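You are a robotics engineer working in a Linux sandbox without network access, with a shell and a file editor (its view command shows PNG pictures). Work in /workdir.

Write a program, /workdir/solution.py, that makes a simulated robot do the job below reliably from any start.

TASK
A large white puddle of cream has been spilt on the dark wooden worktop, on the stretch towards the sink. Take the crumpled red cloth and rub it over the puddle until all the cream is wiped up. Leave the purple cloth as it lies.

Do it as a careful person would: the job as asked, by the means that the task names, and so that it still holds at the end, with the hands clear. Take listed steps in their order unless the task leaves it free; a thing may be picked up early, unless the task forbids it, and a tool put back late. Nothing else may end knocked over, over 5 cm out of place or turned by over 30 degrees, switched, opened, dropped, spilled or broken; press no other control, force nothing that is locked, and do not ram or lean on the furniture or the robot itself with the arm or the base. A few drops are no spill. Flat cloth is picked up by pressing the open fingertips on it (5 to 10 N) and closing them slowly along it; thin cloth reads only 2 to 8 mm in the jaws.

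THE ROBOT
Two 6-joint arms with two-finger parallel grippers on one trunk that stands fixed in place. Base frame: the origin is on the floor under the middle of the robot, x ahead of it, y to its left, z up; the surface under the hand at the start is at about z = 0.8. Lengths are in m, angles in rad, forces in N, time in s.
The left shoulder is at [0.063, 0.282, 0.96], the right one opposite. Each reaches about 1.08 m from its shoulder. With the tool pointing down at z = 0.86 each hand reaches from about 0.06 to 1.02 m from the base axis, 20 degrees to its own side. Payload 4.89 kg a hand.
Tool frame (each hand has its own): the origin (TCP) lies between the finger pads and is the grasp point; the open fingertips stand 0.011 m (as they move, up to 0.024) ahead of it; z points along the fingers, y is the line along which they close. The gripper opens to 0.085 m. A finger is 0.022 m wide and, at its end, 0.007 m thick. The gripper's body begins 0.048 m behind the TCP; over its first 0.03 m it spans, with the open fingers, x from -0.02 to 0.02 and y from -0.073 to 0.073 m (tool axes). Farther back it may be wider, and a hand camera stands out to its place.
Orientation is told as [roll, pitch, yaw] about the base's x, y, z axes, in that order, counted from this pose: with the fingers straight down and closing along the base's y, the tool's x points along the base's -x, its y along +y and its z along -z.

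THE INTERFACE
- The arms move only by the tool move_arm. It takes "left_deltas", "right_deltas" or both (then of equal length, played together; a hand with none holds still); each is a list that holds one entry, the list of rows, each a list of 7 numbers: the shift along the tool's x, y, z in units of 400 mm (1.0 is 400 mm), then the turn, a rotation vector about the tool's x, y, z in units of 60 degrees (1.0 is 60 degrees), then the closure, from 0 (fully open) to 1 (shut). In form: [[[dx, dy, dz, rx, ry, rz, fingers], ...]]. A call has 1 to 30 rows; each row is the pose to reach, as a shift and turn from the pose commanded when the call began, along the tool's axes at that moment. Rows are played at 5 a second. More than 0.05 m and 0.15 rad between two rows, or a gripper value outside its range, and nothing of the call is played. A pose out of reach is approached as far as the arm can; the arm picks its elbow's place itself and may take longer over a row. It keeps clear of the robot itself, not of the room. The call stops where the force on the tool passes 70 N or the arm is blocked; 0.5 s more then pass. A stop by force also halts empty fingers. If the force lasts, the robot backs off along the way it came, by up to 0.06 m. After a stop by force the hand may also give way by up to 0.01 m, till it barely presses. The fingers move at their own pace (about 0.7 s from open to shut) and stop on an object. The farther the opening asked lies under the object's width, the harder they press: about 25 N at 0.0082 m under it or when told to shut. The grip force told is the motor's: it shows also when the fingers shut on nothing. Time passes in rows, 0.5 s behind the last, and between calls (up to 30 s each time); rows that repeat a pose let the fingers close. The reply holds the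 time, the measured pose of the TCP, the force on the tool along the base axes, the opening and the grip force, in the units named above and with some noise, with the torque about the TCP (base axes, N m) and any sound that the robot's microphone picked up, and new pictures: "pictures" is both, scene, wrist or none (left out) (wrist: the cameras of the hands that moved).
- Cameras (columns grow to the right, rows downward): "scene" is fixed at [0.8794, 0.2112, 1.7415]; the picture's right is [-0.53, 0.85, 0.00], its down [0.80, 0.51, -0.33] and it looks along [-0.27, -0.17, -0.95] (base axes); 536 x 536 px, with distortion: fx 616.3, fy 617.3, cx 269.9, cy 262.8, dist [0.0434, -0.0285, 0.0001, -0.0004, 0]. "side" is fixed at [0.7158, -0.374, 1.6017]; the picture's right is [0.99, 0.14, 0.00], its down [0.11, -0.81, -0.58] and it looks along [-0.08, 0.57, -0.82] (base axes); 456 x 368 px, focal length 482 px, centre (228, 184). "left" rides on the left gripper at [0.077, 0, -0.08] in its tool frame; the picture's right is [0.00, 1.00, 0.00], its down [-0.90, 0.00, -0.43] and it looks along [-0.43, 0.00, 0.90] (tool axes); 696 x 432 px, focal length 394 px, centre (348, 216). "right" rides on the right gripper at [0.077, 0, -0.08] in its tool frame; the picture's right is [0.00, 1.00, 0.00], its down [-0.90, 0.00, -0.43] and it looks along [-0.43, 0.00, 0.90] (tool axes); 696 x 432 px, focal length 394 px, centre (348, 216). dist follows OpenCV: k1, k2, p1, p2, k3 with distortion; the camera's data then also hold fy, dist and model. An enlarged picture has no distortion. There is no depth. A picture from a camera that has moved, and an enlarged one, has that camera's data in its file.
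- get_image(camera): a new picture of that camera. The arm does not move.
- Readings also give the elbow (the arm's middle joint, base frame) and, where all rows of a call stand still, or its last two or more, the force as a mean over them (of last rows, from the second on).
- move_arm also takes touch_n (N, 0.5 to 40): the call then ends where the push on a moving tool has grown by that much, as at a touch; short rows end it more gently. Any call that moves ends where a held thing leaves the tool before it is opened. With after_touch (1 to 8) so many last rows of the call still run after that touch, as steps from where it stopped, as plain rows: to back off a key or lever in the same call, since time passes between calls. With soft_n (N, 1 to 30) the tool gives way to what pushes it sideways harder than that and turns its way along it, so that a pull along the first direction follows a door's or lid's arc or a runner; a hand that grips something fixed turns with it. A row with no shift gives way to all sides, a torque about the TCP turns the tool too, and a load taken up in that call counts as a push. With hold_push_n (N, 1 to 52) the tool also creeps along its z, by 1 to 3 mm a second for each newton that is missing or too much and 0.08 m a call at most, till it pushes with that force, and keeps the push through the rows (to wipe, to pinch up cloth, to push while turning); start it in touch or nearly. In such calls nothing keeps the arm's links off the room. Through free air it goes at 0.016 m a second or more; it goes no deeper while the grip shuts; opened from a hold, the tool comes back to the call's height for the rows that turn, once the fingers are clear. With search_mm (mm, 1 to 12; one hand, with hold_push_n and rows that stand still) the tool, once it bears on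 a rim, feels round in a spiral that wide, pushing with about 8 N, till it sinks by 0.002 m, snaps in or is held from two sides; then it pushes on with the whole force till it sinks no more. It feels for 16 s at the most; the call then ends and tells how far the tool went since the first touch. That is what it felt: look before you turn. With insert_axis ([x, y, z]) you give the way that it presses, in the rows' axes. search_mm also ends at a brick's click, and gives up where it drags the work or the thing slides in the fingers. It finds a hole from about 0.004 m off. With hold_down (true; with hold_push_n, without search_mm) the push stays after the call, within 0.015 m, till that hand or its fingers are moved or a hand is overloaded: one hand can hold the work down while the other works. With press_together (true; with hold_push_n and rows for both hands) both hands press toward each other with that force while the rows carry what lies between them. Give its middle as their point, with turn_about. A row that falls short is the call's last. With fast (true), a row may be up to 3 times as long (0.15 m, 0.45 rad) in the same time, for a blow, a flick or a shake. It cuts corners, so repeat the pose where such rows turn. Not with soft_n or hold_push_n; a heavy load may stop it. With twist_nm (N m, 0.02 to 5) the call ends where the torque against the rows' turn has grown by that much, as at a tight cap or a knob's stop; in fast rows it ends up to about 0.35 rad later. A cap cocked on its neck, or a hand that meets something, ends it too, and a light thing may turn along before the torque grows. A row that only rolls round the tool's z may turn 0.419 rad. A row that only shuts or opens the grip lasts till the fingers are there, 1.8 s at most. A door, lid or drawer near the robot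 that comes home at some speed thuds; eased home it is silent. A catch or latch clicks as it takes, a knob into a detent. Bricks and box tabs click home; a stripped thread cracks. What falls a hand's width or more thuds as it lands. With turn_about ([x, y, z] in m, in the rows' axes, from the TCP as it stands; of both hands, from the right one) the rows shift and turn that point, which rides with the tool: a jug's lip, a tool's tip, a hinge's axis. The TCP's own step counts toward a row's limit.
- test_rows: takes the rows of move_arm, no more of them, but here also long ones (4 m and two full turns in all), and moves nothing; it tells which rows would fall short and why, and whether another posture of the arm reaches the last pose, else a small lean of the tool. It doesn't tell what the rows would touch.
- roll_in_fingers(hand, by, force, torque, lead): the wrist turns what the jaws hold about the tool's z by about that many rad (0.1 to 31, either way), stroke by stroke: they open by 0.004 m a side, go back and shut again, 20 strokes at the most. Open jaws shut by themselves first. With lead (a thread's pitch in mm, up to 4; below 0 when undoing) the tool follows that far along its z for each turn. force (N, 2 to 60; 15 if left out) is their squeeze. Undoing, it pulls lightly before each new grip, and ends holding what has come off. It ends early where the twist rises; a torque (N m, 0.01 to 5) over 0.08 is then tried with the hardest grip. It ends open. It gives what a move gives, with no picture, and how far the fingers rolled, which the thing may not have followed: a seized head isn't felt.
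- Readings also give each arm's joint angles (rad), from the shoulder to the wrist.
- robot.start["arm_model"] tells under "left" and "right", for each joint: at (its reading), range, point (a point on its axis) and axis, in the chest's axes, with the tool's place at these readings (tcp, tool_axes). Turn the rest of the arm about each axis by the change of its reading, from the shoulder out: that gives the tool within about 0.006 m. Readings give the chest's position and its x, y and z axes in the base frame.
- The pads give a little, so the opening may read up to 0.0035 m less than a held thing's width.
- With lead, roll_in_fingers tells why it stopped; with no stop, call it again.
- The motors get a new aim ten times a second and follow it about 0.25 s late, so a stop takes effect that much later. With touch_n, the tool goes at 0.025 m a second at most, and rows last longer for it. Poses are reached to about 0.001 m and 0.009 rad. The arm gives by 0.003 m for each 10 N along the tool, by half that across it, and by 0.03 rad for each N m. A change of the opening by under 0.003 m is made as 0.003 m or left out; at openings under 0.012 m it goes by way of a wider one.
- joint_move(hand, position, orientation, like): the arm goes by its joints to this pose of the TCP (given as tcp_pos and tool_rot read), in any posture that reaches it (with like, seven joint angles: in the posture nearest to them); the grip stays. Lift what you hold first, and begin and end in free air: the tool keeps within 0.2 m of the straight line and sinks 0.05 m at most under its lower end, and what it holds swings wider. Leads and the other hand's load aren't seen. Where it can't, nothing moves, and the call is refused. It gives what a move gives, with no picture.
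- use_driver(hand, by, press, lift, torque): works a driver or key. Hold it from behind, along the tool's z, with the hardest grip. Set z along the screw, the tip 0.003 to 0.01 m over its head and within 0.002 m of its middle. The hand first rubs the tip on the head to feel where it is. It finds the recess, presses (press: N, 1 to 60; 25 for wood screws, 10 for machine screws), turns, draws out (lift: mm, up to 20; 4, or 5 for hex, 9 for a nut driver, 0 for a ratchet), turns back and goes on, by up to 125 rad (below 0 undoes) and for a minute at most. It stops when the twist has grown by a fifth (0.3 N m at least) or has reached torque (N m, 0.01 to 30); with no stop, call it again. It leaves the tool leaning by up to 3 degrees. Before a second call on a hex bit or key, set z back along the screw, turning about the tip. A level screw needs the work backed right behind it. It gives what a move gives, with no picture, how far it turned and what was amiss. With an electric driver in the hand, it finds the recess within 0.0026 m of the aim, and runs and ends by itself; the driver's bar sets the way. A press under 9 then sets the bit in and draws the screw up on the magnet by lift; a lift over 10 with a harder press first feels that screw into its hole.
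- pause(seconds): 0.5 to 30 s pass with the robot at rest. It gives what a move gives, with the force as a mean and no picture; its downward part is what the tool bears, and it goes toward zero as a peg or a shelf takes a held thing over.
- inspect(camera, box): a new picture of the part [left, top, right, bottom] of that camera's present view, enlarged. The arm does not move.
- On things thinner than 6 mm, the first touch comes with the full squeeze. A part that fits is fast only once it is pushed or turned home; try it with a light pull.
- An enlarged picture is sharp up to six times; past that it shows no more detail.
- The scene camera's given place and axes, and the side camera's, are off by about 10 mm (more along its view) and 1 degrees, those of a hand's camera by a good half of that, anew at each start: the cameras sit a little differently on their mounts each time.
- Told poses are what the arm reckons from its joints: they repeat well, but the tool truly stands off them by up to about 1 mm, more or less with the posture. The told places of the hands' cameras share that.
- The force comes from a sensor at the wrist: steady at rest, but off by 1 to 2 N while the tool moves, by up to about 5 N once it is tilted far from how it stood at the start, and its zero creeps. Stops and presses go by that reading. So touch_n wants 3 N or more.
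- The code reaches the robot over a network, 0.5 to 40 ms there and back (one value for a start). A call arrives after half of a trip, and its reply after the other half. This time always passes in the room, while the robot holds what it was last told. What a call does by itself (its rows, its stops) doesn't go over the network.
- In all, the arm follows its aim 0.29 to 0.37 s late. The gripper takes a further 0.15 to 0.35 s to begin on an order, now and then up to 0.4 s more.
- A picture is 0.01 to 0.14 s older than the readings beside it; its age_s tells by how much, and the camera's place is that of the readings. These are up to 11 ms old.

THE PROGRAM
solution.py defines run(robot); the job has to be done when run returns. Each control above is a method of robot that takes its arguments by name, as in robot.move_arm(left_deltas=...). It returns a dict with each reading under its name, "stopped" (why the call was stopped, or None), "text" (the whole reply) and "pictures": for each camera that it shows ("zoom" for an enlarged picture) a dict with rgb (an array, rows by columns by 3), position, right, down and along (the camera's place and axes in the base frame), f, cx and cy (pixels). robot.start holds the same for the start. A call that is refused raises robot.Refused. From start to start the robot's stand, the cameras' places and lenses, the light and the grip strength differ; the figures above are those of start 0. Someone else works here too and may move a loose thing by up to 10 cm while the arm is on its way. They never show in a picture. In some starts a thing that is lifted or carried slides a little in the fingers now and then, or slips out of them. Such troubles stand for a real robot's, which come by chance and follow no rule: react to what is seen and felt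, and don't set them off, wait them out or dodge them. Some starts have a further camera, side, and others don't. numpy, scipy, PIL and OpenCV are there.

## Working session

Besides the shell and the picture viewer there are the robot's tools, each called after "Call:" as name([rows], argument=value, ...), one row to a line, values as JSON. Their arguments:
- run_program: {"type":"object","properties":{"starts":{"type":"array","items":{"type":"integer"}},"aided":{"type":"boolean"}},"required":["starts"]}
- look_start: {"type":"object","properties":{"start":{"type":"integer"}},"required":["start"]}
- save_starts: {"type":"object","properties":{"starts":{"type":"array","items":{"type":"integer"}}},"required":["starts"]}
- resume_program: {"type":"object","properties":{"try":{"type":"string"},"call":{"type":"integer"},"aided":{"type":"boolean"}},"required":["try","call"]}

Start 0 reads:
clock: 0.0
left_tcp_pos: [0.6545, 0.3004, 1.0582]
left_tool_rot: [0.0, 0.002, -0.002]
left_ft_force: [0.0, 0.0, 0.0]
left_torque: [0.0, 0.0, 0.0]
left_opening: 0.0852
left_gripper_force: 0.0
left_joint angles: [-0.024, 0.253, 0.0, 1.501, 1.752, 1.571, -0.026]
left_elbow: [0.1662, 0.416, 1.3721]
right_tcp_pos: [0.5317, -0.1778, 1.1023]
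right_tool_rot: [0.002, -0.002, -0.002]
right_ft_force: [0.0, 0.0, 0.0]
right_torque: [0.0, 0.0, 0.0]
right_opening: 0.0852
right_gripper_force: 0.0
right_joint angles: [0.218, 0.052, 0.0, 1.62, 1.676, 1.571, 0.22]
right_elbow: [0.0801, -0.4081, 1.384]
chest position: [-0.0001, -0.0, 0.9599]
chest axes: [[1.0, -0.0002, 0.0], [0.0002, 1.0, 0.0], [0.0, 0.0, 1.0]]
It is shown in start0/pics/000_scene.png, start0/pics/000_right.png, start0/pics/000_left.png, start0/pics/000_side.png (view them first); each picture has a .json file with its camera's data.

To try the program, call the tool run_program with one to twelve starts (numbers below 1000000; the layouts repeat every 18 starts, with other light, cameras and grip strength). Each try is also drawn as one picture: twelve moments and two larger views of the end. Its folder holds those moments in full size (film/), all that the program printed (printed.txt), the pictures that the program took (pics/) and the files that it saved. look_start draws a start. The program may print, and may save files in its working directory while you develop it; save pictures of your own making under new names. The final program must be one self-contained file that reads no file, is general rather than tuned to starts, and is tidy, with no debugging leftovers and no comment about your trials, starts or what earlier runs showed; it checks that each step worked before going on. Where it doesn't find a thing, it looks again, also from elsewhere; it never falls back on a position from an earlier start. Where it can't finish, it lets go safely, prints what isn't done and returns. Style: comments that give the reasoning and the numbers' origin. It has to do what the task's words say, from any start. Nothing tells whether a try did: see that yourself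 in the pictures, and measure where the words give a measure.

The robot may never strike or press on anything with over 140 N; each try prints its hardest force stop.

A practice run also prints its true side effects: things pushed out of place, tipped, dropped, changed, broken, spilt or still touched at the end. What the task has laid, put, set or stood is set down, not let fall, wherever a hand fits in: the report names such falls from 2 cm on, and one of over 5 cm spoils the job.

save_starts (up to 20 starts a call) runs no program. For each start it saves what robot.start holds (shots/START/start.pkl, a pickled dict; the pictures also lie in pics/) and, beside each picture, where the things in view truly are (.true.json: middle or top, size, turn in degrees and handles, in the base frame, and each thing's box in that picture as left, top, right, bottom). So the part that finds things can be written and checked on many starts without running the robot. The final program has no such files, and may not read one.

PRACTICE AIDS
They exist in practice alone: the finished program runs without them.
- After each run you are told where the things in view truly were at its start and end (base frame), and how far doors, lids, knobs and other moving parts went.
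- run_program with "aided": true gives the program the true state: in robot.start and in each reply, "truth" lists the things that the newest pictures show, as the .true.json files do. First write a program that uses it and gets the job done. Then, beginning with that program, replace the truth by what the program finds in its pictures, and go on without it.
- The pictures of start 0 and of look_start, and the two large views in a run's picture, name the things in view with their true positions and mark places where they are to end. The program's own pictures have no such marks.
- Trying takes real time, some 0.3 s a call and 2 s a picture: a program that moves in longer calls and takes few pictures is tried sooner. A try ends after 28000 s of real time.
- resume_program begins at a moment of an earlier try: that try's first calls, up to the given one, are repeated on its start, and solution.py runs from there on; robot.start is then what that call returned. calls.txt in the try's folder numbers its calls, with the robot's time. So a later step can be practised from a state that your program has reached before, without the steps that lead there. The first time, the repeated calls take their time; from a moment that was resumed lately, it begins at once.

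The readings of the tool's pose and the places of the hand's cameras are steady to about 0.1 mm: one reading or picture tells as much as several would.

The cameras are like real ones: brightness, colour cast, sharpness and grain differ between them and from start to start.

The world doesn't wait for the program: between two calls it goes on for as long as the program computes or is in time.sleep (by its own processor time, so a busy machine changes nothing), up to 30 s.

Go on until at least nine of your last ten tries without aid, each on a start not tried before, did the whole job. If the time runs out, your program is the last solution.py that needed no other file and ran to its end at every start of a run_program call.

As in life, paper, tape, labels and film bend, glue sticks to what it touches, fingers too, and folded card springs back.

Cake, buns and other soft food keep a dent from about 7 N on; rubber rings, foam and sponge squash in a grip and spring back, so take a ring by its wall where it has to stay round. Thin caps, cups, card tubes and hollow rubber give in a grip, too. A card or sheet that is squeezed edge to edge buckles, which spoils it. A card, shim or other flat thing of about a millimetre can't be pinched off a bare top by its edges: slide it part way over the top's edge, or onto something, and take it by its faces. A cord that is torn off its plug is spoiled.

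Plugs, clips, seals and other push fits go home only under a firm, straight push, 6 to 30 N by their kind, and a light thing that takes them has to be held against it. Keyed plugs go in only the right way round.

```bash
cd /workdir; ls -laR . | head -60; for f in start0/pics/*.json; do echo $f; cat $f; echo; done
```

```text
.:
total 16
drwxr-xr-x  4 agent agent 4096 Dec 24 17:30 .
drwxr-xr-x 22 root  root  4096 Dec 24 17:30 ..
drwxr-xr-x  2 agent agent 4096 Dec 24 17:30 pics
drwxr-xr-x  3 agent agent 4096 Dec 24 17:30 start0

./pics:
total 8
drwxr-xr-x 2 agent agent 4096 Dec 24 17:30 .
drwxr-xr-x 4 agent agent 4096 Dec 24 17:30 ..

./start0:
total 12
drwxr-xr-x 3 agent agent 4096 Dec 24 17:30 .
drwxr-xr-x 4 agent agent 4096 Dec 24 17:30 ..
drwxr-xr-x 2 agent agent 4096 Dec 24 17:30 pics

./start0/pics:
total 1292
drwxr-xr-x 2 agent agent   4096 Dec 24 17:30 .
drwxr-xr-x 3 agent agent   4096 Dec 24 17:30 ..
-rw-r--r-- 1 agent agent    197 Jan  1  1970 000_left.json
-rw-r--r-- 1 agent agent 366492 Jan  1  1970 000_left.png
-rw-r--r-- 1 agent agent    193 Jan  1  1970 000_right.json
-rw-r--r-- 1 agent agent 281732 Jan  1  1970 000_right.png
-rw-r--r-- 1 agent agent    274 Jan  1  1970 000_scene.json
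-rw-r--r-- 1 agent agent 423017 Jan  1  1970 000_scene.png
-rw-r--r-- 1 agent agent    197 Jan  1  1970 000_side.json
-rw-r--r-- 1 agent agent 220900 Jan  1  1970 000_side.png
start0/pics/000_left.json
{"position": [0.5765, 0.2997, 1.1385], "right": [0.0014, 1.0, -0.0002], "down": [0.9033, -0.0011, 0.4291], "along": [0.4291, -0.0008, -0.9033], "f": 393.9, "cx": 348.0, "cy": 216.0, "age_s": 0.033}
start0/pics/000_right.json
{"position": [0.4551, -0.1776, 1.1816], "right": [0.0009, 1.0, 0.0004], "down": [0.9022, -0.001, 0.4314], "along": [0.4314, -0.0, -0.9022], "f": 393.9, "cx": 348.0, "cy": 216.0, "age_s": 0.029}
start0/pics/000_scene.json
{"position": [0.8794, 0.2112, 1.7415], "right": [-0.534, 0.8455, 0.0], "down": [0.7996, 0.505, -0.325], "along": [-0.2748, -0.1735, -0.9457], "f": 616.3, "cx": 269.9, "cy": 262.8, "fy": 617.3, "dist": [0.0434, -0.0285, 0.0001, -0.0004, 0], "model": "radial", "age_s": 0.047}
start0/pics/000_side.json
{"position": [0.7158, -0.374, 1.6017], "right": [0.9907, 0.1363, 0.0], "down": [0.1115, -0.8105, -0.5751], "along": [-0.0784, 0.5697, -0.8181], "f": 482.2, "cx": 228.0, "cy": 184.0, "age_s": 0.048}
```

View /workdir/start0/pics/000_scene.png

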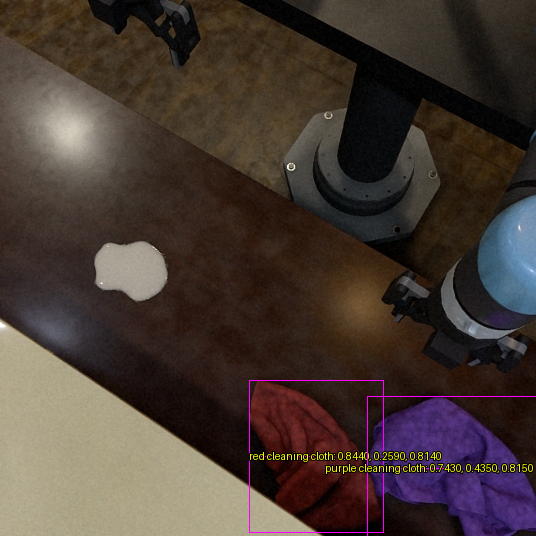

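View /workdir/start0/pics/000_right.png

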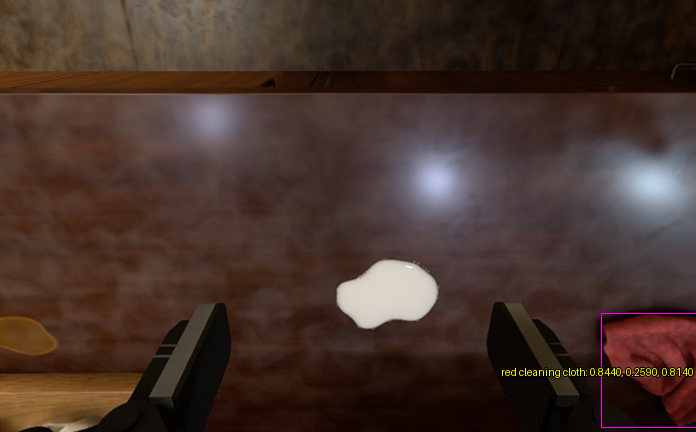

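View /workdir/start0/pics/000_left.png

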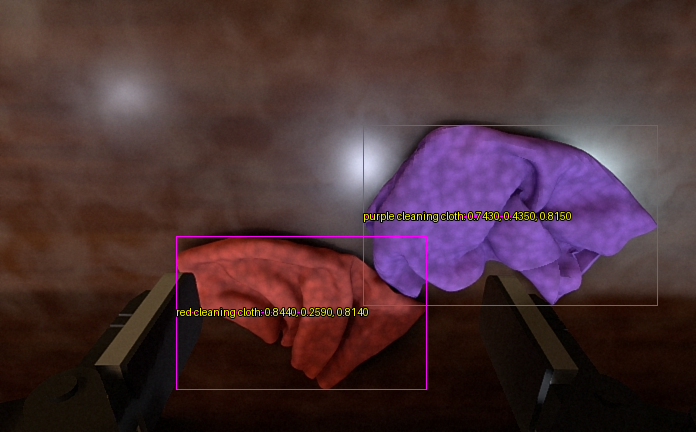

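View /workdir/start0/pics/000_side.png

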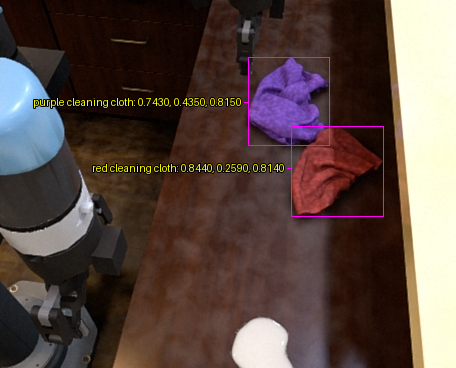

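Call:
save_starts(starts=[0,1,2,3,4,5,6,7,8,9,10,11,12,13,14,15,16,17])

```text
shots/0: start.pkl, pics/000_scene.true.json, pics/000_right.true.json, pics/000_left.true.json, pics/000_side.true.json
shots/1: start.pkl, pics/000_scene.true.json, pics/000_right.true.json, pics/000_left.true.json, pics/000_side.true.json
shots/2: start.pkl, pics/000_scene.true.json, pics/000_right.true.json, pics/000_left.true.json, pics/000_side.true.json
shots/3: start.pkl, pics/000_scene.true.json, pics/000_right.true.json, pics/000_left.true.json, pics/000_side.true.json
shots/4: start.pkl, pics/000_scene.true.json, pics/000_right.true.json, pics/000_left.true.json, pics/000_side.true.json
shots/5: start.pkl, pics/000_scene.true.json, pics/000_right.true.json, pics/000_left.true.json, pics/000_side.true.json
shots/6: start.pkl, pics/000_scene.true.json, pics/000_right.true.json, pics/000_left.true.json, pics/000_side.true.json
shots/7: start.pkl, pics/000_scene.true.json, pics/000_right.true.json, pics/000_left.true.json, pics/000_side.true.json
shots/8: start.pkl, pics/000_scene.true.json, pics/000_right.true.json, pics/000_left.true.json, pics/000_side.true.json
shots/9: start.pkl, pics/000_scene.true.json, pics/000_right.true.json, pics/000_left.true.json, pics/000_side.true.json
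shots/10: start.pkl, pics/000_scene.true.json, pics/000_right.true.json, pics/000_left.true.json, pics/000_side.true.json
shots/11: start.pkl, pics/000_scene.true.json, pics/000_right.true.json, pics/000_left.true.json, pics/000_side.true.json
shots/12: start.pkl, pics/000_scene.true.json, pics/000_right.true.json, pics/000_left.true.json, pics/000_side.true.json
shots/13: start.pkl, pics/000_scene.true.json, pics/000_right.true.json, pics/000_left.true.json, pics/000_side.true.json
shots/14: start.pkl, pics/000_scene.true.json, pics/000_right.true.json, pics/000_left.true.json, pics/000_side.true.json
shots/15: start.pkl, pics/000_scene.true.json, pics/000_right.true.json, pics/000_left.true.json, pics/000_side.true.json
shots/16: start.pkl, pics/000_scene.true.json, pics/000_right.true.json, pics/000_left.true.json, pics/000_side.true.json
shots/17: start.pkl, pics/000_scene.true.json, pics/000_right.true.json, pics/000_left.true.json, pics/000_side.true.json
```

```bash
cd /workdir; ls shots/0 shots/0/pics shots/1/pics; cat shots/0/pics/*.true.json; python3 -c "
import pickle
d=pickle.load(open('shots/0/start.pkl','rb'))
for k,v in d.items():
    if k=='pictures':
        for c,p in v.items(): print(c,{a:(b if a!='rgb' else b.shape) for a,b in p.items()})
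    else: print(k,repr(v))
"; nproc; python3 -c "import cv2,scipy,numpy;print(cv2.__version__,scipy.__version__,numpy.__version__)"; python3 -c "import matplotlib; print(matplotlib.__version__)"
```

```text
shots/0:
pics
start.pkl

shots/0/pics:
000_left.json
000_left.png
000_left.true.json
000_right.json
000_right.png
000_right.true.json
000_scene.json
000_scene.png
000_scene.true.json
000_side.json
000_side.png
000_side.true.json

shots/1/pics:
000_left.json
000_left.png
000_left.true.json
000_right.json
000_right.png
000_right.true.json
000_scene.json
000_scene.png
000_scene.true.json
000_side.json
000_side.png
000_side.true.json
{"time_s": 0.0, "things": [{"name": "red cleaning cloth", "centre": [0.844, 0.259, 0.814], "corners": [[0.946, 0.286, 0.802], [0.846, 0.384, 0.802], [0.762, 0.208, 0.818], [0.782, 0.136, 0.816]], "top_z": 0.835, "own_corners": [[0.946, 0.286, 0.802], [0.865, 0.197, 0.805], [0.855, 0.196, 0.802], [0.941, 0.276, 0.802]], "lies_open": 0.29, "box": [176, 236, 426, 389]}, {"name": "purple cleaning cloth", "centre": [0.743, 0.435, 0.815], "corners": [[0.83, 0.519, 0.81], [0.725, 0.568, 0.815], [0.664, 0.368, 0.81], [0.803, 0.336, 0.813]], "top_z": 0.838, "own_corners": [[0.83, 0.519, 0.81], [0.825, 0.367, 0.811], [0.824, 0.358, 0.802], [0.83, 0.518, 0.802]], "lies_open": 0.28, "box": [363, 125, 657, 305]}]}{"time_s": 0.0, "things": [{"name": "red cleaning cloth", "centre": [0.844, 0.259, 0.814], "corners": [[0.946, 0.286, 0.802], [0.846, 0.384, 0.802], [0.762, 0.208, 0.818], [0.782, 0.136, 0.816]], "top_z": 0.835, "own_corners": [[0.946, 0.286, 0.802], [0.865, 0.197, 0.805], [0.855, 0.196, 0.802], [0.941, 0.276, 0.802]], "lies_open": 0.29, "box": [601, 313, 696, 427]}, {"name": "purple cleaning cloth", "centre": [0.743, 0.435, 0.815], "corners": [[0.83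, 0.519, 0.81], [0.725, 0.568, 0.815], [0.664, 0.368, 0.81], [0.803, 0.336, 0.813]], "top_z": 0.838, "own_corners": [[0.83, 0.519, 0.81], [0.825, 0.367, 0.811], [0.824, 0.358, 0.802], [0.83, 0.518, 0.802]], "lies_open": 0.28}]}{"time_s": 0.0, "things": [{"name": "red cleaning cloth", "centre": [0.844, 0.259, 0.814], "corners": [[0.946, 0.286, 0.802], [0.846, 0.384, 0.802], [0.762, 0.208, 0.818], [0.782, 0.136, 0.816]], "top_z": 0.835, "own_corners": [[0.946, 0.286, 0.802], [0.865, 0.197, 0.805], [0.855, 0.196, 0.802], [0.941, 0.276, 0.802]], "lies_open": 0.29, "box": [249, 380, 383, 532]}, {"name": "purple cleaning cloth", "centre": [0.743, 0.435, 0.815], "corners": [[0.83, 0.519, 0.81], [0.725, 0.568, 0.815], [0.664, 0.368, 0.81], [0.803, 0.336, 0.813]], "top_z": 0.838, "own_corners": [[0.83, 0.519, 0.81], [0.825, 0.367, 0.811], [0.824, 0.358, 0.802], [0.83, 0.518, 0.802]], "lies_open": 0.28, "box": [367, 396, 547, 540]}]}{"time_s": 0.0, "things": [{"name": "red cleaning cloth", "centre": [0.844, 0.259, 0.814], "corners": [[0.946, 0.286, 0.802], [0.846, 0.384, 0.802], [0.762, 0.208, 0.818], [0.782, 0.136, 0.816]], "top_z": 0.835, "own_corners": [[0.946, 0.286, 0.802], [0.865, 0.197, 0.805], [0.855, 0.196, 0.802], [0.941, 0.276, 0.802]], "lies_open": 0.29, "box": [291, 126, 383, 216]}, {"name": "purple cleaning cloth", "centre": [0.743, 0.435, 0.815], "corners": [[0.83, 0.519, 0.81], [0.725, 0.568, 0.815], [0.664, 0.368, 0.81], [0.803, 0.336, 0.813]], "top_z": 0.838, "own_corners": [[0.83, 0.519, 0.81], [0.825, 0.367, 0.811], [0.824, 0.358, 0.802], [0.83, 0.518, 0.802]], "lies_open": 0.28, "box": [248, 57, 329, 145]}]}stopped None
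text 'clock: 0.0\nleft_tcp_pos: [0.6545, 0.3004, 1.0582]\nleft_tool_rot: [0.0, 0.002, -0.002]\nleft_ft_force: [0.0, 0.0, 0.0]\nleft_torque: [0.0, 0.0, 0.0]\nleft_opening: 0.0852\nleft_gripper_force: 0.0\nleft_joint angles: [-0.024, 0.253, 0.0, 1.501, 1.752, 1.571, -0.026]\nleft_elbow: [0.1662, 0.416, 1.3721]\nright_tcp_pos: [0.5317, -0.1778, 1.1023]\nright_tool_rot: [0.002, -0.002, -0.002]\nright_ft_force: [0.0, 0.0, 0.0]\nright_torque: [0.0, 0.0, 0.0]\nright_opening: 0.0852\nright_gripper_force: 0.0\nright_joint angles: [0.218, 0.052, 0.0, 1.62, 1.676, 1.571, 0.22]\nright_elbow: [0.0801, -0.4081, 1.384]\nchest position: [-0.0001, -0.0, 0.9599]\nchest axes: [[1.0, -0.0002, 0.0], [0.0002, 1.0, 0.0], [0.0, 0.0, 1.0]]'
clock 0.0
left_tcp_pos [0.6545, 0.3004, 1.0582]
left_tool_rot [0.0, 0.002, -0.002]
left_ft_force [0.0, 0.0, 0.0]
left_torque [0.0, 0.0, 0.0]
left_opening 0.0852
left_gripper_force 0.0
left_joint angles [-0.024, 0.253, 0.0, 1.501, 1.752, 1.571, -0.026]
left_elbow [0.1662, 0.416, 1.3721]
right_tcp_pos [0.5317, -0.1778, 1.1023]
right_tool_rot [0.002, -0.002, -0.002]
right_ft_force [0.0, 0.0, 0.0]
right_torque [0.0, 0.0, 0.0]
right_opening 0.0852
right_gripper_force 0.0
right_joint angles [0.218, 0.052, 0.0, 1.62, 1.676, 1.571, 0.22]
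right_elbow [0.0801, -0.4081, 1.384]
chest position [-0.0001, -0.0, 0.9599]
chest axes [[1.0, -0.0002, 0.0], [0.0002, 1.0, 0.0], [0.0, 0.0, 1.0]]
scene {'position': array([0.8794, 0.2112, 1.7415]), 'right': array([-0.534 ,  0.8455,  0.    ]), 'down': array([ 0.7996,  0.505 , -0.325 ]), 'along': array([-0.2748, -0.1735, -0.9457]), 'f': 616.3, 'cx': 269.9, 'cy': 262.8, 'fy': 617.3, 'dist': array([ 0.0434, -0.0285,  0.0001, -0.0004,  0.    ]), 'model': 'radial', 'age_s': 0.047, 'rgb': (536, 536, 3)}
right {'position': array([ 0.4551, -0.1776,  1.1816]), 'right': array([9.e-04, 1.e+00, 4.e-04]), 'down': array([ 0.9022, -0.001 ,  0.4314]), 'along': array([ 0.4314, -0.    , -0.9022]), 'f': 393.9, 'cx': 348.0, 'cy': 216.0, 'age_s': 0.029, 'rgb': (432, 696, 3)}
left {'position': array([0.5765, 0.2997, 1.1385]), 'right': array([ 1.4e-03,  1.0e+00, -2.0e-04]), 'down': array([ 0.9033, -0.0011,  0.4291]), 'along': array([ 4.291e-01, -8.000e-04, -9.033e-01]), 'f': 393.9, 'cx': 348.0, 'cy': 216.0, 'age_s': 0.033, 'rgb': (432, 696, 3)}
side {'position': array([ 0.7158, -0.374 ,  1.6017]), 'right': array([0.9907, 0.1363, 0.    ]), 'down': array([ 0.1115, -0.8105, -0.5751]), 'along': array([-0.0784,  0.5697, -0.8181]), 'f': 482.2, 'cx': 228.0, 'cy': 184.0, 'age_s': 0.048, 'rgb': (368, 456, 3)}
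arm_model {'left': {'at': [-0.02409, 0.25255, 0.0, 1.50116, 1.75214, 1.57132, -0.02548], 'range': [[-2.96706, 2.96706], [-1.65806, 1.95477], [0.0, 0.0], [0.03491, 2.86234], [-1.15192, 4.76475], [-2.96706, 2.96706], [-3.05433, 3.05433]], 'point': [[0.06, 0.42, 0.0], [0.0633, 0.282, 0.0], [0.0633, 0.282, 0.0], [0.1663, 0.4156, 0.4115], [0.5517, 0.4248, 0.3402], [0.5547, 0.2979, 0.3402], [0.6545, 0.3003, 0.2401]], 'axis': [[0.0, 0.0, -1.0], [-0.024, 0.9997, 0.0], [0.0, 0.0, 0.0], [-0.024, 0.9997, 0.0], [0.024, -0.9997, 0.0], [0.9997, 0.024, -0.0015], [0.0015, -0.0005, 1.0]], 'slides': [False, False, False, False, False, False, False], 'tcp': [0.6543, 0.3004, 0.098], 'tool_axes': [[-1.0, 0.0014, 0.0015], [0.0014, 1.0, 0.0005], [-0.0015, 0.0005, -1.0]]}, 'right': {'at': [0.21886, 0.05306, 0.0, 1.62036, 1.67517, 1.56992, 0.21956], 'range': [[-2.96706, 2.96706], [-1.65806, 1.95477], [0.0, 0.0], [0.03491, 2.86234], [-1.15192, 4.76475], [-2.96706, 2.96706], [-3.05433, 3.05433]], 'point': [[0.06, -0.42, 0.0], [0.0301, -0.2853, 0.0], [0.0301, -0.2853, 0.0], [0.0805, -0.4083, 0.4244], [0.4612, -0.3236, 0.3842], [0.4336, -0.1997, 0.3842], [0.5313, -0.1778, 0.2844]], 'axis': [[0.0, 0.0, 1.0], [-0.217, 0.9762, 0.0], [0.0, 0.0, 0.0], [-0.217, 0.9762, 0.0], [0.217, -0.9762, 0.0], [-0.9762, -0.217, -0.0016], [0.0014, 0.0012, -1.0]], 'slides': [False, False, False, False, False, False, False], 'tcp': [0.5315, -0.1777, 0.1423], 'tool_axes': [[-1.0, 0.0007, -0.0014], [0.0007, 1.0, 0.0012], [0.0014, 0.0012, -1.0]]}}
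2
4.12.0 1.16.1 2.3.5Traceback (most recent call last):
  File "<string>", line 1, in <module>
    import matplotlib; print(matplotlib.__version__)
    ^^^^^^^^^^^^^^^^^
ModuleNotFoundError: No module named 'matplotlib'
```

```bash
cd /workdir; cat > mont.py <<'E'
import pickle,sys,numpy as np,cv2
def tile(ims,cols,w,h):
    rows=(len(ims)+cols-1)//cols
    M=np.zeros((rows*h,cols*w,3),np.uint8)
    for i,(n,im) in enumerate(ims):
        if im is None: continue
        s=min(w/im.shape[1],h/im.shape[0]); t=cv2.resize(im,None,fx=s,fy=s,interpolation=cv2.INTER_AREA)
        t=np.ascontiguousarray(t[:h,:w]); cv2.putText(t,str(n),(5,20),0,0.6,(0,255,0),2)
        M[i//cols*h:i//cols*h+t.shape[0],i%cols*w:i%cols*w+t.shape[1]]=t
    return M
if __name__=='__main__':
    cam=sys.argv[1]; st=[int(a) for a in sys.argv[3:]]
    ims=[]
    for s in st:
        d=pickle.load(open(f'shots/{s}/start.pkl','rb'))
        p=d['pictures'].get(cam)
        ims.append((s,None if p is None else p['rgb']))
    w,h={'scene':(330,330),'side':(330,270)}.get(cam,(490,305))
    cv2.imwrite(sys.argv[2],tile(ims,6 if w==330 else 4,w,h)[...,::-1])
E
mkdir -p v; for c in scene left right side; do python3 mont.py $c v/m_$c.png $(seq 0 17); done
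python3 - <<'E'
import pickle,json,glob
for s in range(18):
    d=pickle.load(open(f'/workdir/shots/{s}/start.pkl','rb'))
    print(s,d['left_tcp_pos'],d['left_tool_rot'],d['right_tcp_pos'],d['right_tool_rot'],list(d['pictures']),d['pictures']['scene']['position'])
    seen={}
    for f in glob.glob(f'/workdir/shots/{s}/pics/*.true.json'):
        t=json.load(open(f))
        t=t if isinstance(t,list) else t.get('things',t)
        for o in t:
            seen[o.get('name') or str(o)[:30]]={k:v for k,v in o.items() if k not in('box','name')}
    for k,v in seen.items(): print('    ',k,v)
E
```

```text
0 [0.6545, 0.3004, 1.0582] [0.0, 0.002, -0.002] [0.5317, -0.1778, 1.1023] [0.002, -0.002, -0.002] ['scene', 'right', 'left', 'side'] [0.8794 0.2112 1.7415]
     red cleaning cloth {'centre': [0.844, 0.259, 0.814], 'corners': [[0.946, 0.286, 0.802], [0.846, 0.384, 0.802], [0.762, 0.208, 0.818], [0.782, 0.136, 0.816]], 'top_z': 0.835, 'own_corners': [[0.946, 0.286, 0.802], [0.865, 0.197, 0.805], [0.855, 0.196, 0.802], [0.941, 0.276, 0.802]], 'lies_open': 0.29}
     purple cleaning cloth {'centre': [0.743, 0.435, 0.815], 'corners': [[0.83, 0.519, 0.81], [0.725, 0.568, 0.815], [0.664, 0.368, 0.81], [0.803, 0.336, 0.813]], 'top_z': 0.838, 'own_corners': [[0.83, 0.519, 0.81], [0.825, 0.367, 0.811], [0.824, 0.358, 0.802], [0.83, 0.518, 0.802]], 'lies_open': 0.28}
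1 [0.5905, 0.1698, 1.0859] [0.0, 0.0, 0.0] [0.555, -0.2508, 1.0242] [0.0, -0.002, 0.0] ['scene', 'right', 'left', 'side'] [ 0.8207 -0.2096  1.6976]
     red cleaning cloth {'centre': [0.794, 0.159, 0.814], 'corners': [[0.896, 0.186, 0.802], [0.796, 0.284, 0.802], [0.712, 0.108, 0.818], [0.732, 0.036, 0.816]], 'top_z': 0.835, 'own_corners': [[0.896, 0.186, 0.802], [0.815, 0.097, 0.805], [0.805, 0.096, 0.802], [0.891, 0.176, 0.802]], 'lies_open': 0.29}
     purple cleaning cloth {'centre': [0.693, 0.335, 0.815], 'corners': [[0.78, 0.419, 0.81], [0.674, 0.468, 0.815], [0.614, 0.268, 0.81], [0.753, 0.236, 0.813]], 'top_z': 0.838, 'own_corners': [[0.78, 0.419, 0.81], [0.775, 0.267, 0.811], [0.773, 0.258, 0.802], [0.78, 0.418, 0.802]], 'lies_open': 0.28}
2 [0.5269, 0.1904, 1.0368] [0.0, 0.002, -0.002] [0.553, -0.2184, 1.0964] [0.0, 0.0, 0.0] ['scene', 'right', 'left', 'side'] [0.8807 0.0349 1.7391]
     red cleaning cloth {'centre': [0.844, 0.209, 0.814], 'corners': [[0.946, 0.236, 0.802], [0.846, 0.334, 0.802], [0.762, 0.158, 0.818], [0.782, 0.086, 0.816]], 'top_z': 0.835, 'own_corners': [[0.946, 0.236, 0.802], [0.865, 0.147, 0.805], [0.855, 0.146, 0.802], [0.941, 0.226, 0.802]], 'lies_open': 0.29}
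     purple cleaning cloth {'centre': [0.743, 0.385, 0.815], 'corners': [[0.83, 0.469, 0.81], [0.724, 0.518, 0.815], [0.664, 0.318, 0.81], [0.803, 0.286, 0.813]], 'top_z': 0.838, 'own_corners': [[0.83, 0.469, 0.81], [0.825, 0.317, 0.811], [0.824, 0.308, 0.802], [0.83, 0.468, 0.802]], 'lies_open': 0.28}
3 [0.6412, 0.3297, 1.0936] [0.0, 0.0, 0.002] [0.5457, -0.1271, 1.0423] [0.0, 0.0, 0.0] ['scene', 'right', 'left', 'side'] [1.0714 0.1362 2.0524]
     red cleaning cloth {'centre': [0.844, 0.259, 0.814], 'corners': [[0.946, 0.286, 0.802], [0.846, 0.384, 0.802], [0.762, 0.208, 0.818], [0.782, 0.136, 0.816]], 'top_z': 0.835, 'own_corners': [[0.946, 0.286, 0.802], [0.865, 0.197, 0.805], [0.855, 0.196, 0.802], [0.941, 0.276, 0.802]], 'lies_open': 0.29}
     purple cleaning cloth {'centre': [0.743, 0.435, 0.815], 'corners': [[0.83, 0.519, 0.81], [0.725, 0.568, 0.815], [0.664, 0.368, 0.81], [0.803, 0.336, 0.813]], 'top_z': 0.838, 'own_corners': [[0.83, 0.519, 0.81], [0.825, 0.367, 0.811], [0.824, 0.358, 0.802], [0.83, 0.518, 0.802]], 'lies_open': 0.28}
4 [0.5403, 0.1495, 1.0967] [0.0, 0.0, 0.0] [0.5236, -0.3136, 1.0137] [0.0, 0.0, 0.0] ['scene', 'right', 'left', 'side'] [ 0.9134 -0.0889  1.7132]
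     red cleaning cloth {'centre': [0.794, 0.159, 0.814], 'corners': [[0.896, 0.187, 0.802], [0.796, 0.284, 0.802], [0.712, 0.109, 0.818], [0.732, 0.036, 0.816]], 'top_z': 0.835, 'own_corners': [[0.896, 0.187, 0.802], [0.815, 0.097, 0.805], [0.805, 0.096, 0.802], [0.891, 0.176, 0.802]], 'lies_open': 0.29}
     purple cleaning cloth {'centre': [0.693, 0.335, 0.815], 'corners': [[0.78, 0.419, 0.81], [0.674, 0.468, 0.815], [0.613, 0.269, 0.81], [0.753, 0.237, 0.813]], 'top_z': 0.838, 'own_corners': [[0.78, 0.419, 0.81], [0.775, 0.267, 0.811], [0.773, 0.258, 0.802], [0.78, 0.418, 0.802]], 'lies_open': 0.28}
5 [0.5453, 0.2422, 1.1166] [-0.002, 0.002, 0.0] [0.531, -0.1791, 1.0924] [0.0, 0.0, 0.0] ['scene', 'right', 'left', 'side'] [0.8694 0.1808 1.7365]
     red cleaning cloth {'centre': [0.844, 0.209, 0.814], 'corners': [[0.946, 0.237, 0.802], [0.846, 0.334, 0.802], [0.762, 0.159, 0.818], [0.782, 0.086, 0.816]], 'top_z': 0.835, 'own_corners': [[0.946, 0.237, 0.802], [0.865, 0.147, 0.805], [0.855, 0.146, 0.802], [0.941, 0.226, 0.802]], 'lies_open': 0.29}
     purple cleaning cloth {'centre': [0.743, 0.385, 0.815], 'corners': [[0.83, 0.469, 0.81], [0.724, 0.518, 0.815], [0.663, 0.319, 0.81], [0.803, 0.287, 0.813]], 'top_z': 0.838, 'own_corners': [[0.83, 0.469, 0.81], [0.825, 0.317, 0.811], [0.823, 0.308, 0.802], [0.83, 0.468, 0.802]], 'lies_open': 0.28}
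6 [0.5937, 0.3054, 1.0621] [0.0, 0.0, 0.0] [0.5839, -0.2258, 1.093] [0.0, -0.001, 0.0] ['scene', 'right', 'left', 'side'] [0.8368 0.1209 1.7607]
     red cleaning cloth {'centre': [0.844, 0.259, 0.814], 'corners': [[0.946, 0.286, 0.802], [0.846, 0.384, 0.802], [0.762, 0.208, 0.818], [0.782, 0.136, 0.816]], 'top_z': 0.835, 'own_corners': [[0.946, 0.286, 0.802], [0.865, 0.197, 0.805], [0.855, 0.196, 0.802], [0.941, 0.276, 0.802]], 'lies_open': 0.29}
     purple cleaning cloth {'centre': [0.743, 0.435, 0.815], 'corners': [[0.83, 0.519, 0.81], [0.725, 0.568, 0.815], [0.664, 0.368, 0.81], [0.803, 0.336, 0.813]], 'top_z': 0.838, 'own_corners': [[0.83, 0.519, 0.81], [0.825, 0.367, 0.811], [0.824, 0.358, 0.802], [0.83, 0.518, 0.802]], 'lies_open': 0.28}
7 [0.5326, 0.1755, 1.1131] [0.002, 0.0, 0.0] [0.6434, -0.3133, 1.0311] [0.0, 0.0, -0.002] ['scene', 'right', 'left', 'side'] [ 0.9156 -0.0613  2.0842]
     red cleaning cloth {'centre': [0.794, 0.159, 0.814], 'corners': [[0.896, 0.186, 0.802], [0.796, 0.284, 0.802], [0.712, 0.108, 0.818], [0.732, 0.036, 0.816]], 'top_z': 0.835, 'own_corners': [[0.896, 0.186, 0.802], [0.815, 0.097, 0.805], [0.805, 0.096, 0.802], [0.891, 0.176, 0.802]], 'lies_open': 0.29}
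     purple cleaning cloth {'centre': [0.693, 0.335, 0.815], 'corners': [[0.78, 0.419, 0.81], [0.674, 0.468, 0.815], [0.614, 0.268, 0.81], [0.753, 0.236, 0.813]], 'top_z': 0.838, 'own_corners': [[0.78, 0.419, 0.81], [0.775, 0.267, 0.811], [0.773, 0.258, 0.802], [0.78, 0.418, 0.802]], 'lies_open': 0.28}
8 [0.5358, 0.3038, 1.0285] [0.0, -0.002, 0.0] [0.5845, -0.2636, 1.0747] [0.0, 0.0, 0.0] ['scene', 'right', 'left', 'side'] [0.8495 0.1519 1.7498]
     red cleaning cloth {'centre': [0.844, 0.209, 0.814], 'corners': [[0.946, 0.236, 0.802], [0.846, 0.334, 0.802], [0.762, 0.158, 0.818], [0.782, 0.086, 0.816]], 'top_z': 0.835, 'own_corners': [[0.946, 0.236, 0.802], [0.865, 0.147, 0.805], [0.855, 0.146, 0.802], [0.941, 0.226, 0.802]], 'lies_open': 0.29}
     purple cleaning cloth {'centre': [0.743, 0.385, 0.815], 'corners': [[0.83, 0.469, 0.81], [0.724, 0.518, 0.815], [0.664, 0.318, 0.81], [0.803, 0.286, 0.813]], 'top_z': 0.838, 'own_corners': [[0.83, 0.469, 0.81], [0.825, 0.317, 0.811], [0.824, 0.308, 0.802], [0.83, 0.468, 0.802]], 'lies_open': 0.28}
9 [0.6, 0.3009, 1.067] [0.0, 0.0, 0.0] [0.5699, -0.2367, 1.0731] [0.002, -0.002, -0.003] ['scene', 'right', 'left', 'side'] [ 0.9199 -0.0329  2.1008]
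     red cleaning cloth {'centre': [0.844, 0.259, 0.814], 'corners': [[0.946, 0.286, 0.802], [0.846, 0.384, 0.802], [0.762, 0.208, 0.818], [0.782, 0.136, 0.816]], 'top_z': 0.835, 'own_corners': [[0.946, 0.286, 0.802], [0.865, 0.197, 0.805], [0.855, 0.196, 0.802], [0.941, 0.276, 0.802]], 'lies_open': 0.29}
     purple cleaning cloth {'centre': [0.743, 0.435, 0.815], 'corners': [[0.83, 0.519, 0.81], [0.725, 0.568, 0.815], [0.664, 0.368, 0.81], [0.803, 0.336, 0.813]], 'top_z': 0.838, 'own_corners': [[0.83, 0.519, 0.81], [0.825, 0.367, 0.811], [0.824, 0.358, 0.802], [0.83, 0.518, 0.802]], 'lies_open': 0.28}
10 [0.6254, 0.2722, 1.0208] [0.0, 0.002, 0.002] [0.6251, -0.321, 1.1123] [0.0, 0.0, 0.002] ['scene', 'right', 'left', 'side'] [9.6740e-01 4.0000e-04 2.0751e+00]
     red cleaning cloth {'centre': [0.794, 0.159, 0.814], 'corners': [[0.896, 0.186, 0.802], [0.796, 0.284, 0.802], [0.712, 0.108, 0.818], [0.732, 0.036, 0.816]], 'top_z': 0.835, 'own_corners': [[0.896, 0.186, 0.802], [0.815, 0.097, 0.805], [0.805, 0.096, 0.802], [0.891, 0.176, 0.802]], 'lies_open': 0.29}
     purple cleaning cloth {'centre': [0.693, 0.335, 0.815], 'corners': [[0.78, 0.419, 0.81], [0.674, 0.468, 0.815], [0.614, 0.268, 0.81], [0.753, 0.236, 0.813]], 'top_z': 0.838, 'own_corners': [[0.78, 0.419, 0.81], [0.775, 0.267, 0.811], [0.773, 0.258, 0.802], [0.78, 0.418, 0.802]], 'lies_open': 0.28}
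11 [0.6228, 0.313, 1.068] [0.0, 0.0, 0.0] [0.6018, -0.2656, 1.0925] [0.0, 0.0, 0.0] ['scene', 'right', 'left', 'side'] [ 0.9559 -0.0739  1.7115]
     red cleaning cloth {'centre': [0.844, 0.209, 0.814], 'corners': [[0.946, 0.236, 0.802], [0.846, 0.334, 0.802], [0.762, 0.158, 0.818], [0.782, 0.086, 0.816]], 'top_z': 0.835, 'own_corners': [[0.946, 0.236, 0.802], [0.865, 0.147, 0.805], [0.855, 0.146, 0.802], [0.941, 0.226, 0.802]], 'lies_open': 0.29}
     purple cleaning cloth {'centre': [0.743, 0.385, 0.815], 'corners': [[0.83, 0.469, 0.81], [0.724, 0.518, 0.815], [0.664, 0.318, 0.81], [0.803, 0.286, 0.813]], 'top_z': 0.838, 'own_corners': [[0.83, 0.469, 0.81], [0.825, 0.317, 0.811], [0.824, 0.308, 0.802], [0.83, 0.468, 0.802]], 'lies_open': 0.28}
12 [0.5734, 0.2377, 1.0885] [0.0, 0.0, 0.0] [0.5641, -0.2119, 1.1004] [0.0, 0.0, 0.0] ['scene', 'right', 'left', 'side'] [0.6214 0.1548 1.7639]
     red cleaning cloth {'centre': [0.844, 0.209, 0.814], 'corners': [[0.946, 0.236, 0.802], [0.846, 0.334, 0.802], [0.762, 0.158, 0.818], [0.782, 0.086, 0.816]], 'top_z': 0.835, 'own_corners': [[0.946, 0.236, 0.802], [0.865, 0.147, 0.805], [0.855, 0.146, 0.802], [0.941, 0.226, 0.802]], 'lies_open': 0.29}
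     purple cleaning cloth {'centre': [0.743, 0.385, 0.815], 'corners': [[0.83, 0.469, 0.81], [0.724, 0.518, 0.815], [0.664, 0.318, 0.81], [0.803, 0.286, 0.813]], 'top_z': 0.838, 'own_corners': [[0.83, 0.469, 0.81], [0.825, 0.317, 0.811], [0.824, 0.308, 0.802], [0.83, 0.468, 0.802]], 'lies_open': 0.28}
13 [0.5617, 0.236, 1.1104] [0.0, 0.0, 0.0] [0.5894, -0.1722, 1.0995] [0.0, 0.0, 0.0] ['scene', 'right', 'left', 'side'] [ 0.8574 -0.1711  1.6943]
     red cleaning cloth {'centre': [0.844, 0.209, 0.814], 'corners': [[0.946, 0.236, 0.802], [0.846, 0.334, 0.802], [0.762, 0.158, 0.818], [0.782, 0.086, 0.816]], 'top_z': 0.835, 'own_corners': [[0.946, 0.236, 0.802], [0.865, 0.147, 0.805], [0.855, 0.146, 0.802], [0.941, 0.226, 0.802]], 'lies_open': 0.29}
     purple cleaning cloth {'centre': [0.743, 0.385, 0.815], 'corners': [[0.83, 0.469, 0.81], [0.724, 0.518, 0.815], [0.664, 0.318, 0.81], [0.803, 0.286, 0.813]], 'top_z': 0.838, 'own_corners': [[0.83, 0.469, 0.81], [0.825, 0.317, 0.811], [0.824, 0.308, 0.802], [0.83, 0.468, 0.802]], 'lies_open': 0.28}
14 [0.5281, 0.1874, 1.0355] [0.0, 0.0, 0.0] [0.5712, -0.2498, 1.1088] [0.0, 0.0, -0.002] ['scene', 'right', 'left', 'side'] [0.7265 0.0877 1.7673]
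     red cleaning cloth {'centre': [0.844, 0.209, 0.814], 'corners': [[0.946, 0.236, 0.802], [0.846, 0.334, 0.802], [0.762, 0.158, 0.818], [0.782, 0.086, 0.816]], 'top_z': 0.835, 'own_corners': [[0.946, 0.236, 0.802], [0.865, 0.147, 0.805], [0.855, 0.146, 0.802], [0.941, 0.226, 0.802]], 'lies_open': 0.29}
     purple cleaning cloth {'centre': [0.743, 0.385, 0.815], 'corners': [[0.83, 0.469, 0.81], [0.724, 0.518, 0.815], [0.664, 0.318, 0.81], [0.803, 0.286, 0.813]], 'top_z': 0.838, 'own_corners': [[0.83, 0.469, 0.81], [0.825, 0.317, 0.811], [0.824, 0.308, 0.802], [0.83, 0.468, 0.802]], 'lies_open': 0.28}
15 [0.5938, 0.2208, 1.0845] [0.0, 0.0, 0.0] [0.6216, -0.1902, 1.0225] [0.0, -0.002, -0.002] ['scene', 'right', 'left', 'side'] [0.8685 0.074  1.7436]
     red cleaning cloth {'centre': [0.844, 0.209, 0.814], 'corners': [[0.946, 0.236, 0.802], [0.846, 0.334, 0.802], [0.762, 0.158, 0.818], [0.782, 0.086, 0.816]], 'top_z': 0.835, 'own_corners': [[0.946, 0.236, 0.802], [0.865, 0.147, 0.805], [0.855, 0.146, 0.802], [0.941, 0.226, 0.802]], 'lies_open': 0.29}
     purple cleaning cloth {'centre': [0.743, 0.385, 0.815], 'corners': [[0.83, 0.469, 0.81], [0.724, 0.518, 0.815], [0.664, 0.318, 0.81], [0.803, 0.286, 0.813]], 'top_z': 0.838, 'own_corners': [[0.83, 0.469, 0.81], [0.825, 0.317, 0.811], [0.824, 0.308, 0.802], [0.83, 0.468, 0.802]], 'lies_open': 0.28}
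16 [0.6191, 0.2529, 1.0639] [0.0, 0.0, 0.0] [0.5374, -0.159, 1.0216] [0.0, 0.0, 0.0] ['scene', 'right', 'left', 'side'] [0.9739 0.0119 1.7053]
     red cleaning cloth {'centre': [0.844, 0.209, 0.814], 'corners': [[0.946, 0.236, 0.802], [0.846, 0.334, 0.802], [0.762, 0.158, 0.818], [0.782, 0.086, 0.816]], 'top_z': 0.835, 'own_corners': [[0.946, 0.236, 0.802], [0.865, 0.147, 0.805], [0.855, 0.146, 0.802], [0.941, 0.226, 0.802]], 'lies_open': 0.29}
     purple cleaning cloth {'centre': [0.743, 0.385, 0.815], 'corners': [[0.83, 0.469, 0.81], [0.724, 0.518, 0.815], [0.664, 0.318, 0.81], [0.803, 0.286, 0.813]], 'top_z': 0.838, 'own_corners': [[0.83, 0.469, 0.81], [0.825, 0.317, 0.811], [0.824, 0.308, 0.802], [0.83, 0.468, 0.802]], 'lies_open': 0.28}
17 [0.522, 0.2043, 1.0896] [0.0, 0.0, 0.0] [0.6523, -0.2311, 1.014] [0.0, 0.0, 0.0] ['scene', 'right', 'left', 'side'] [ 0.6079 -0.1571  1.73  ]
     red cleaning cloth {'centre': [0.844, 0.209, 0.814], 'corners': [[0.946, 0.236, 0.802], [0.846, 0.334, 0.802], [0.762, 0.158, 0.818], [0.782, 0.086, 0.816]], 'top_z': 0.835, 'own_corners': [[0.946, 0.236, 0.802], [0.865, 0.147, 0.805], [0.855, 0.146, 0.802], [0.941, 0.226, 0.802]], 'lies_open': 0.29}
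     purple cleaning cloth {'centre': [0.743, 0.385, 0.815], 'corners': [[0.83, 0.469, 0.81], [0.724, 0.518, 0.815], [0.664, 0.318, 0.81], [0.803, 0.286, 0.813]], 'top_z': 0.838, 'own_corners': [[0.83, 0.469, 0.81], [0.825, 0.317, 0.811], [0.824, 0.308, 0.802], [0.83, 0.468, 0.802]], 'lies_open': 0.28}
```

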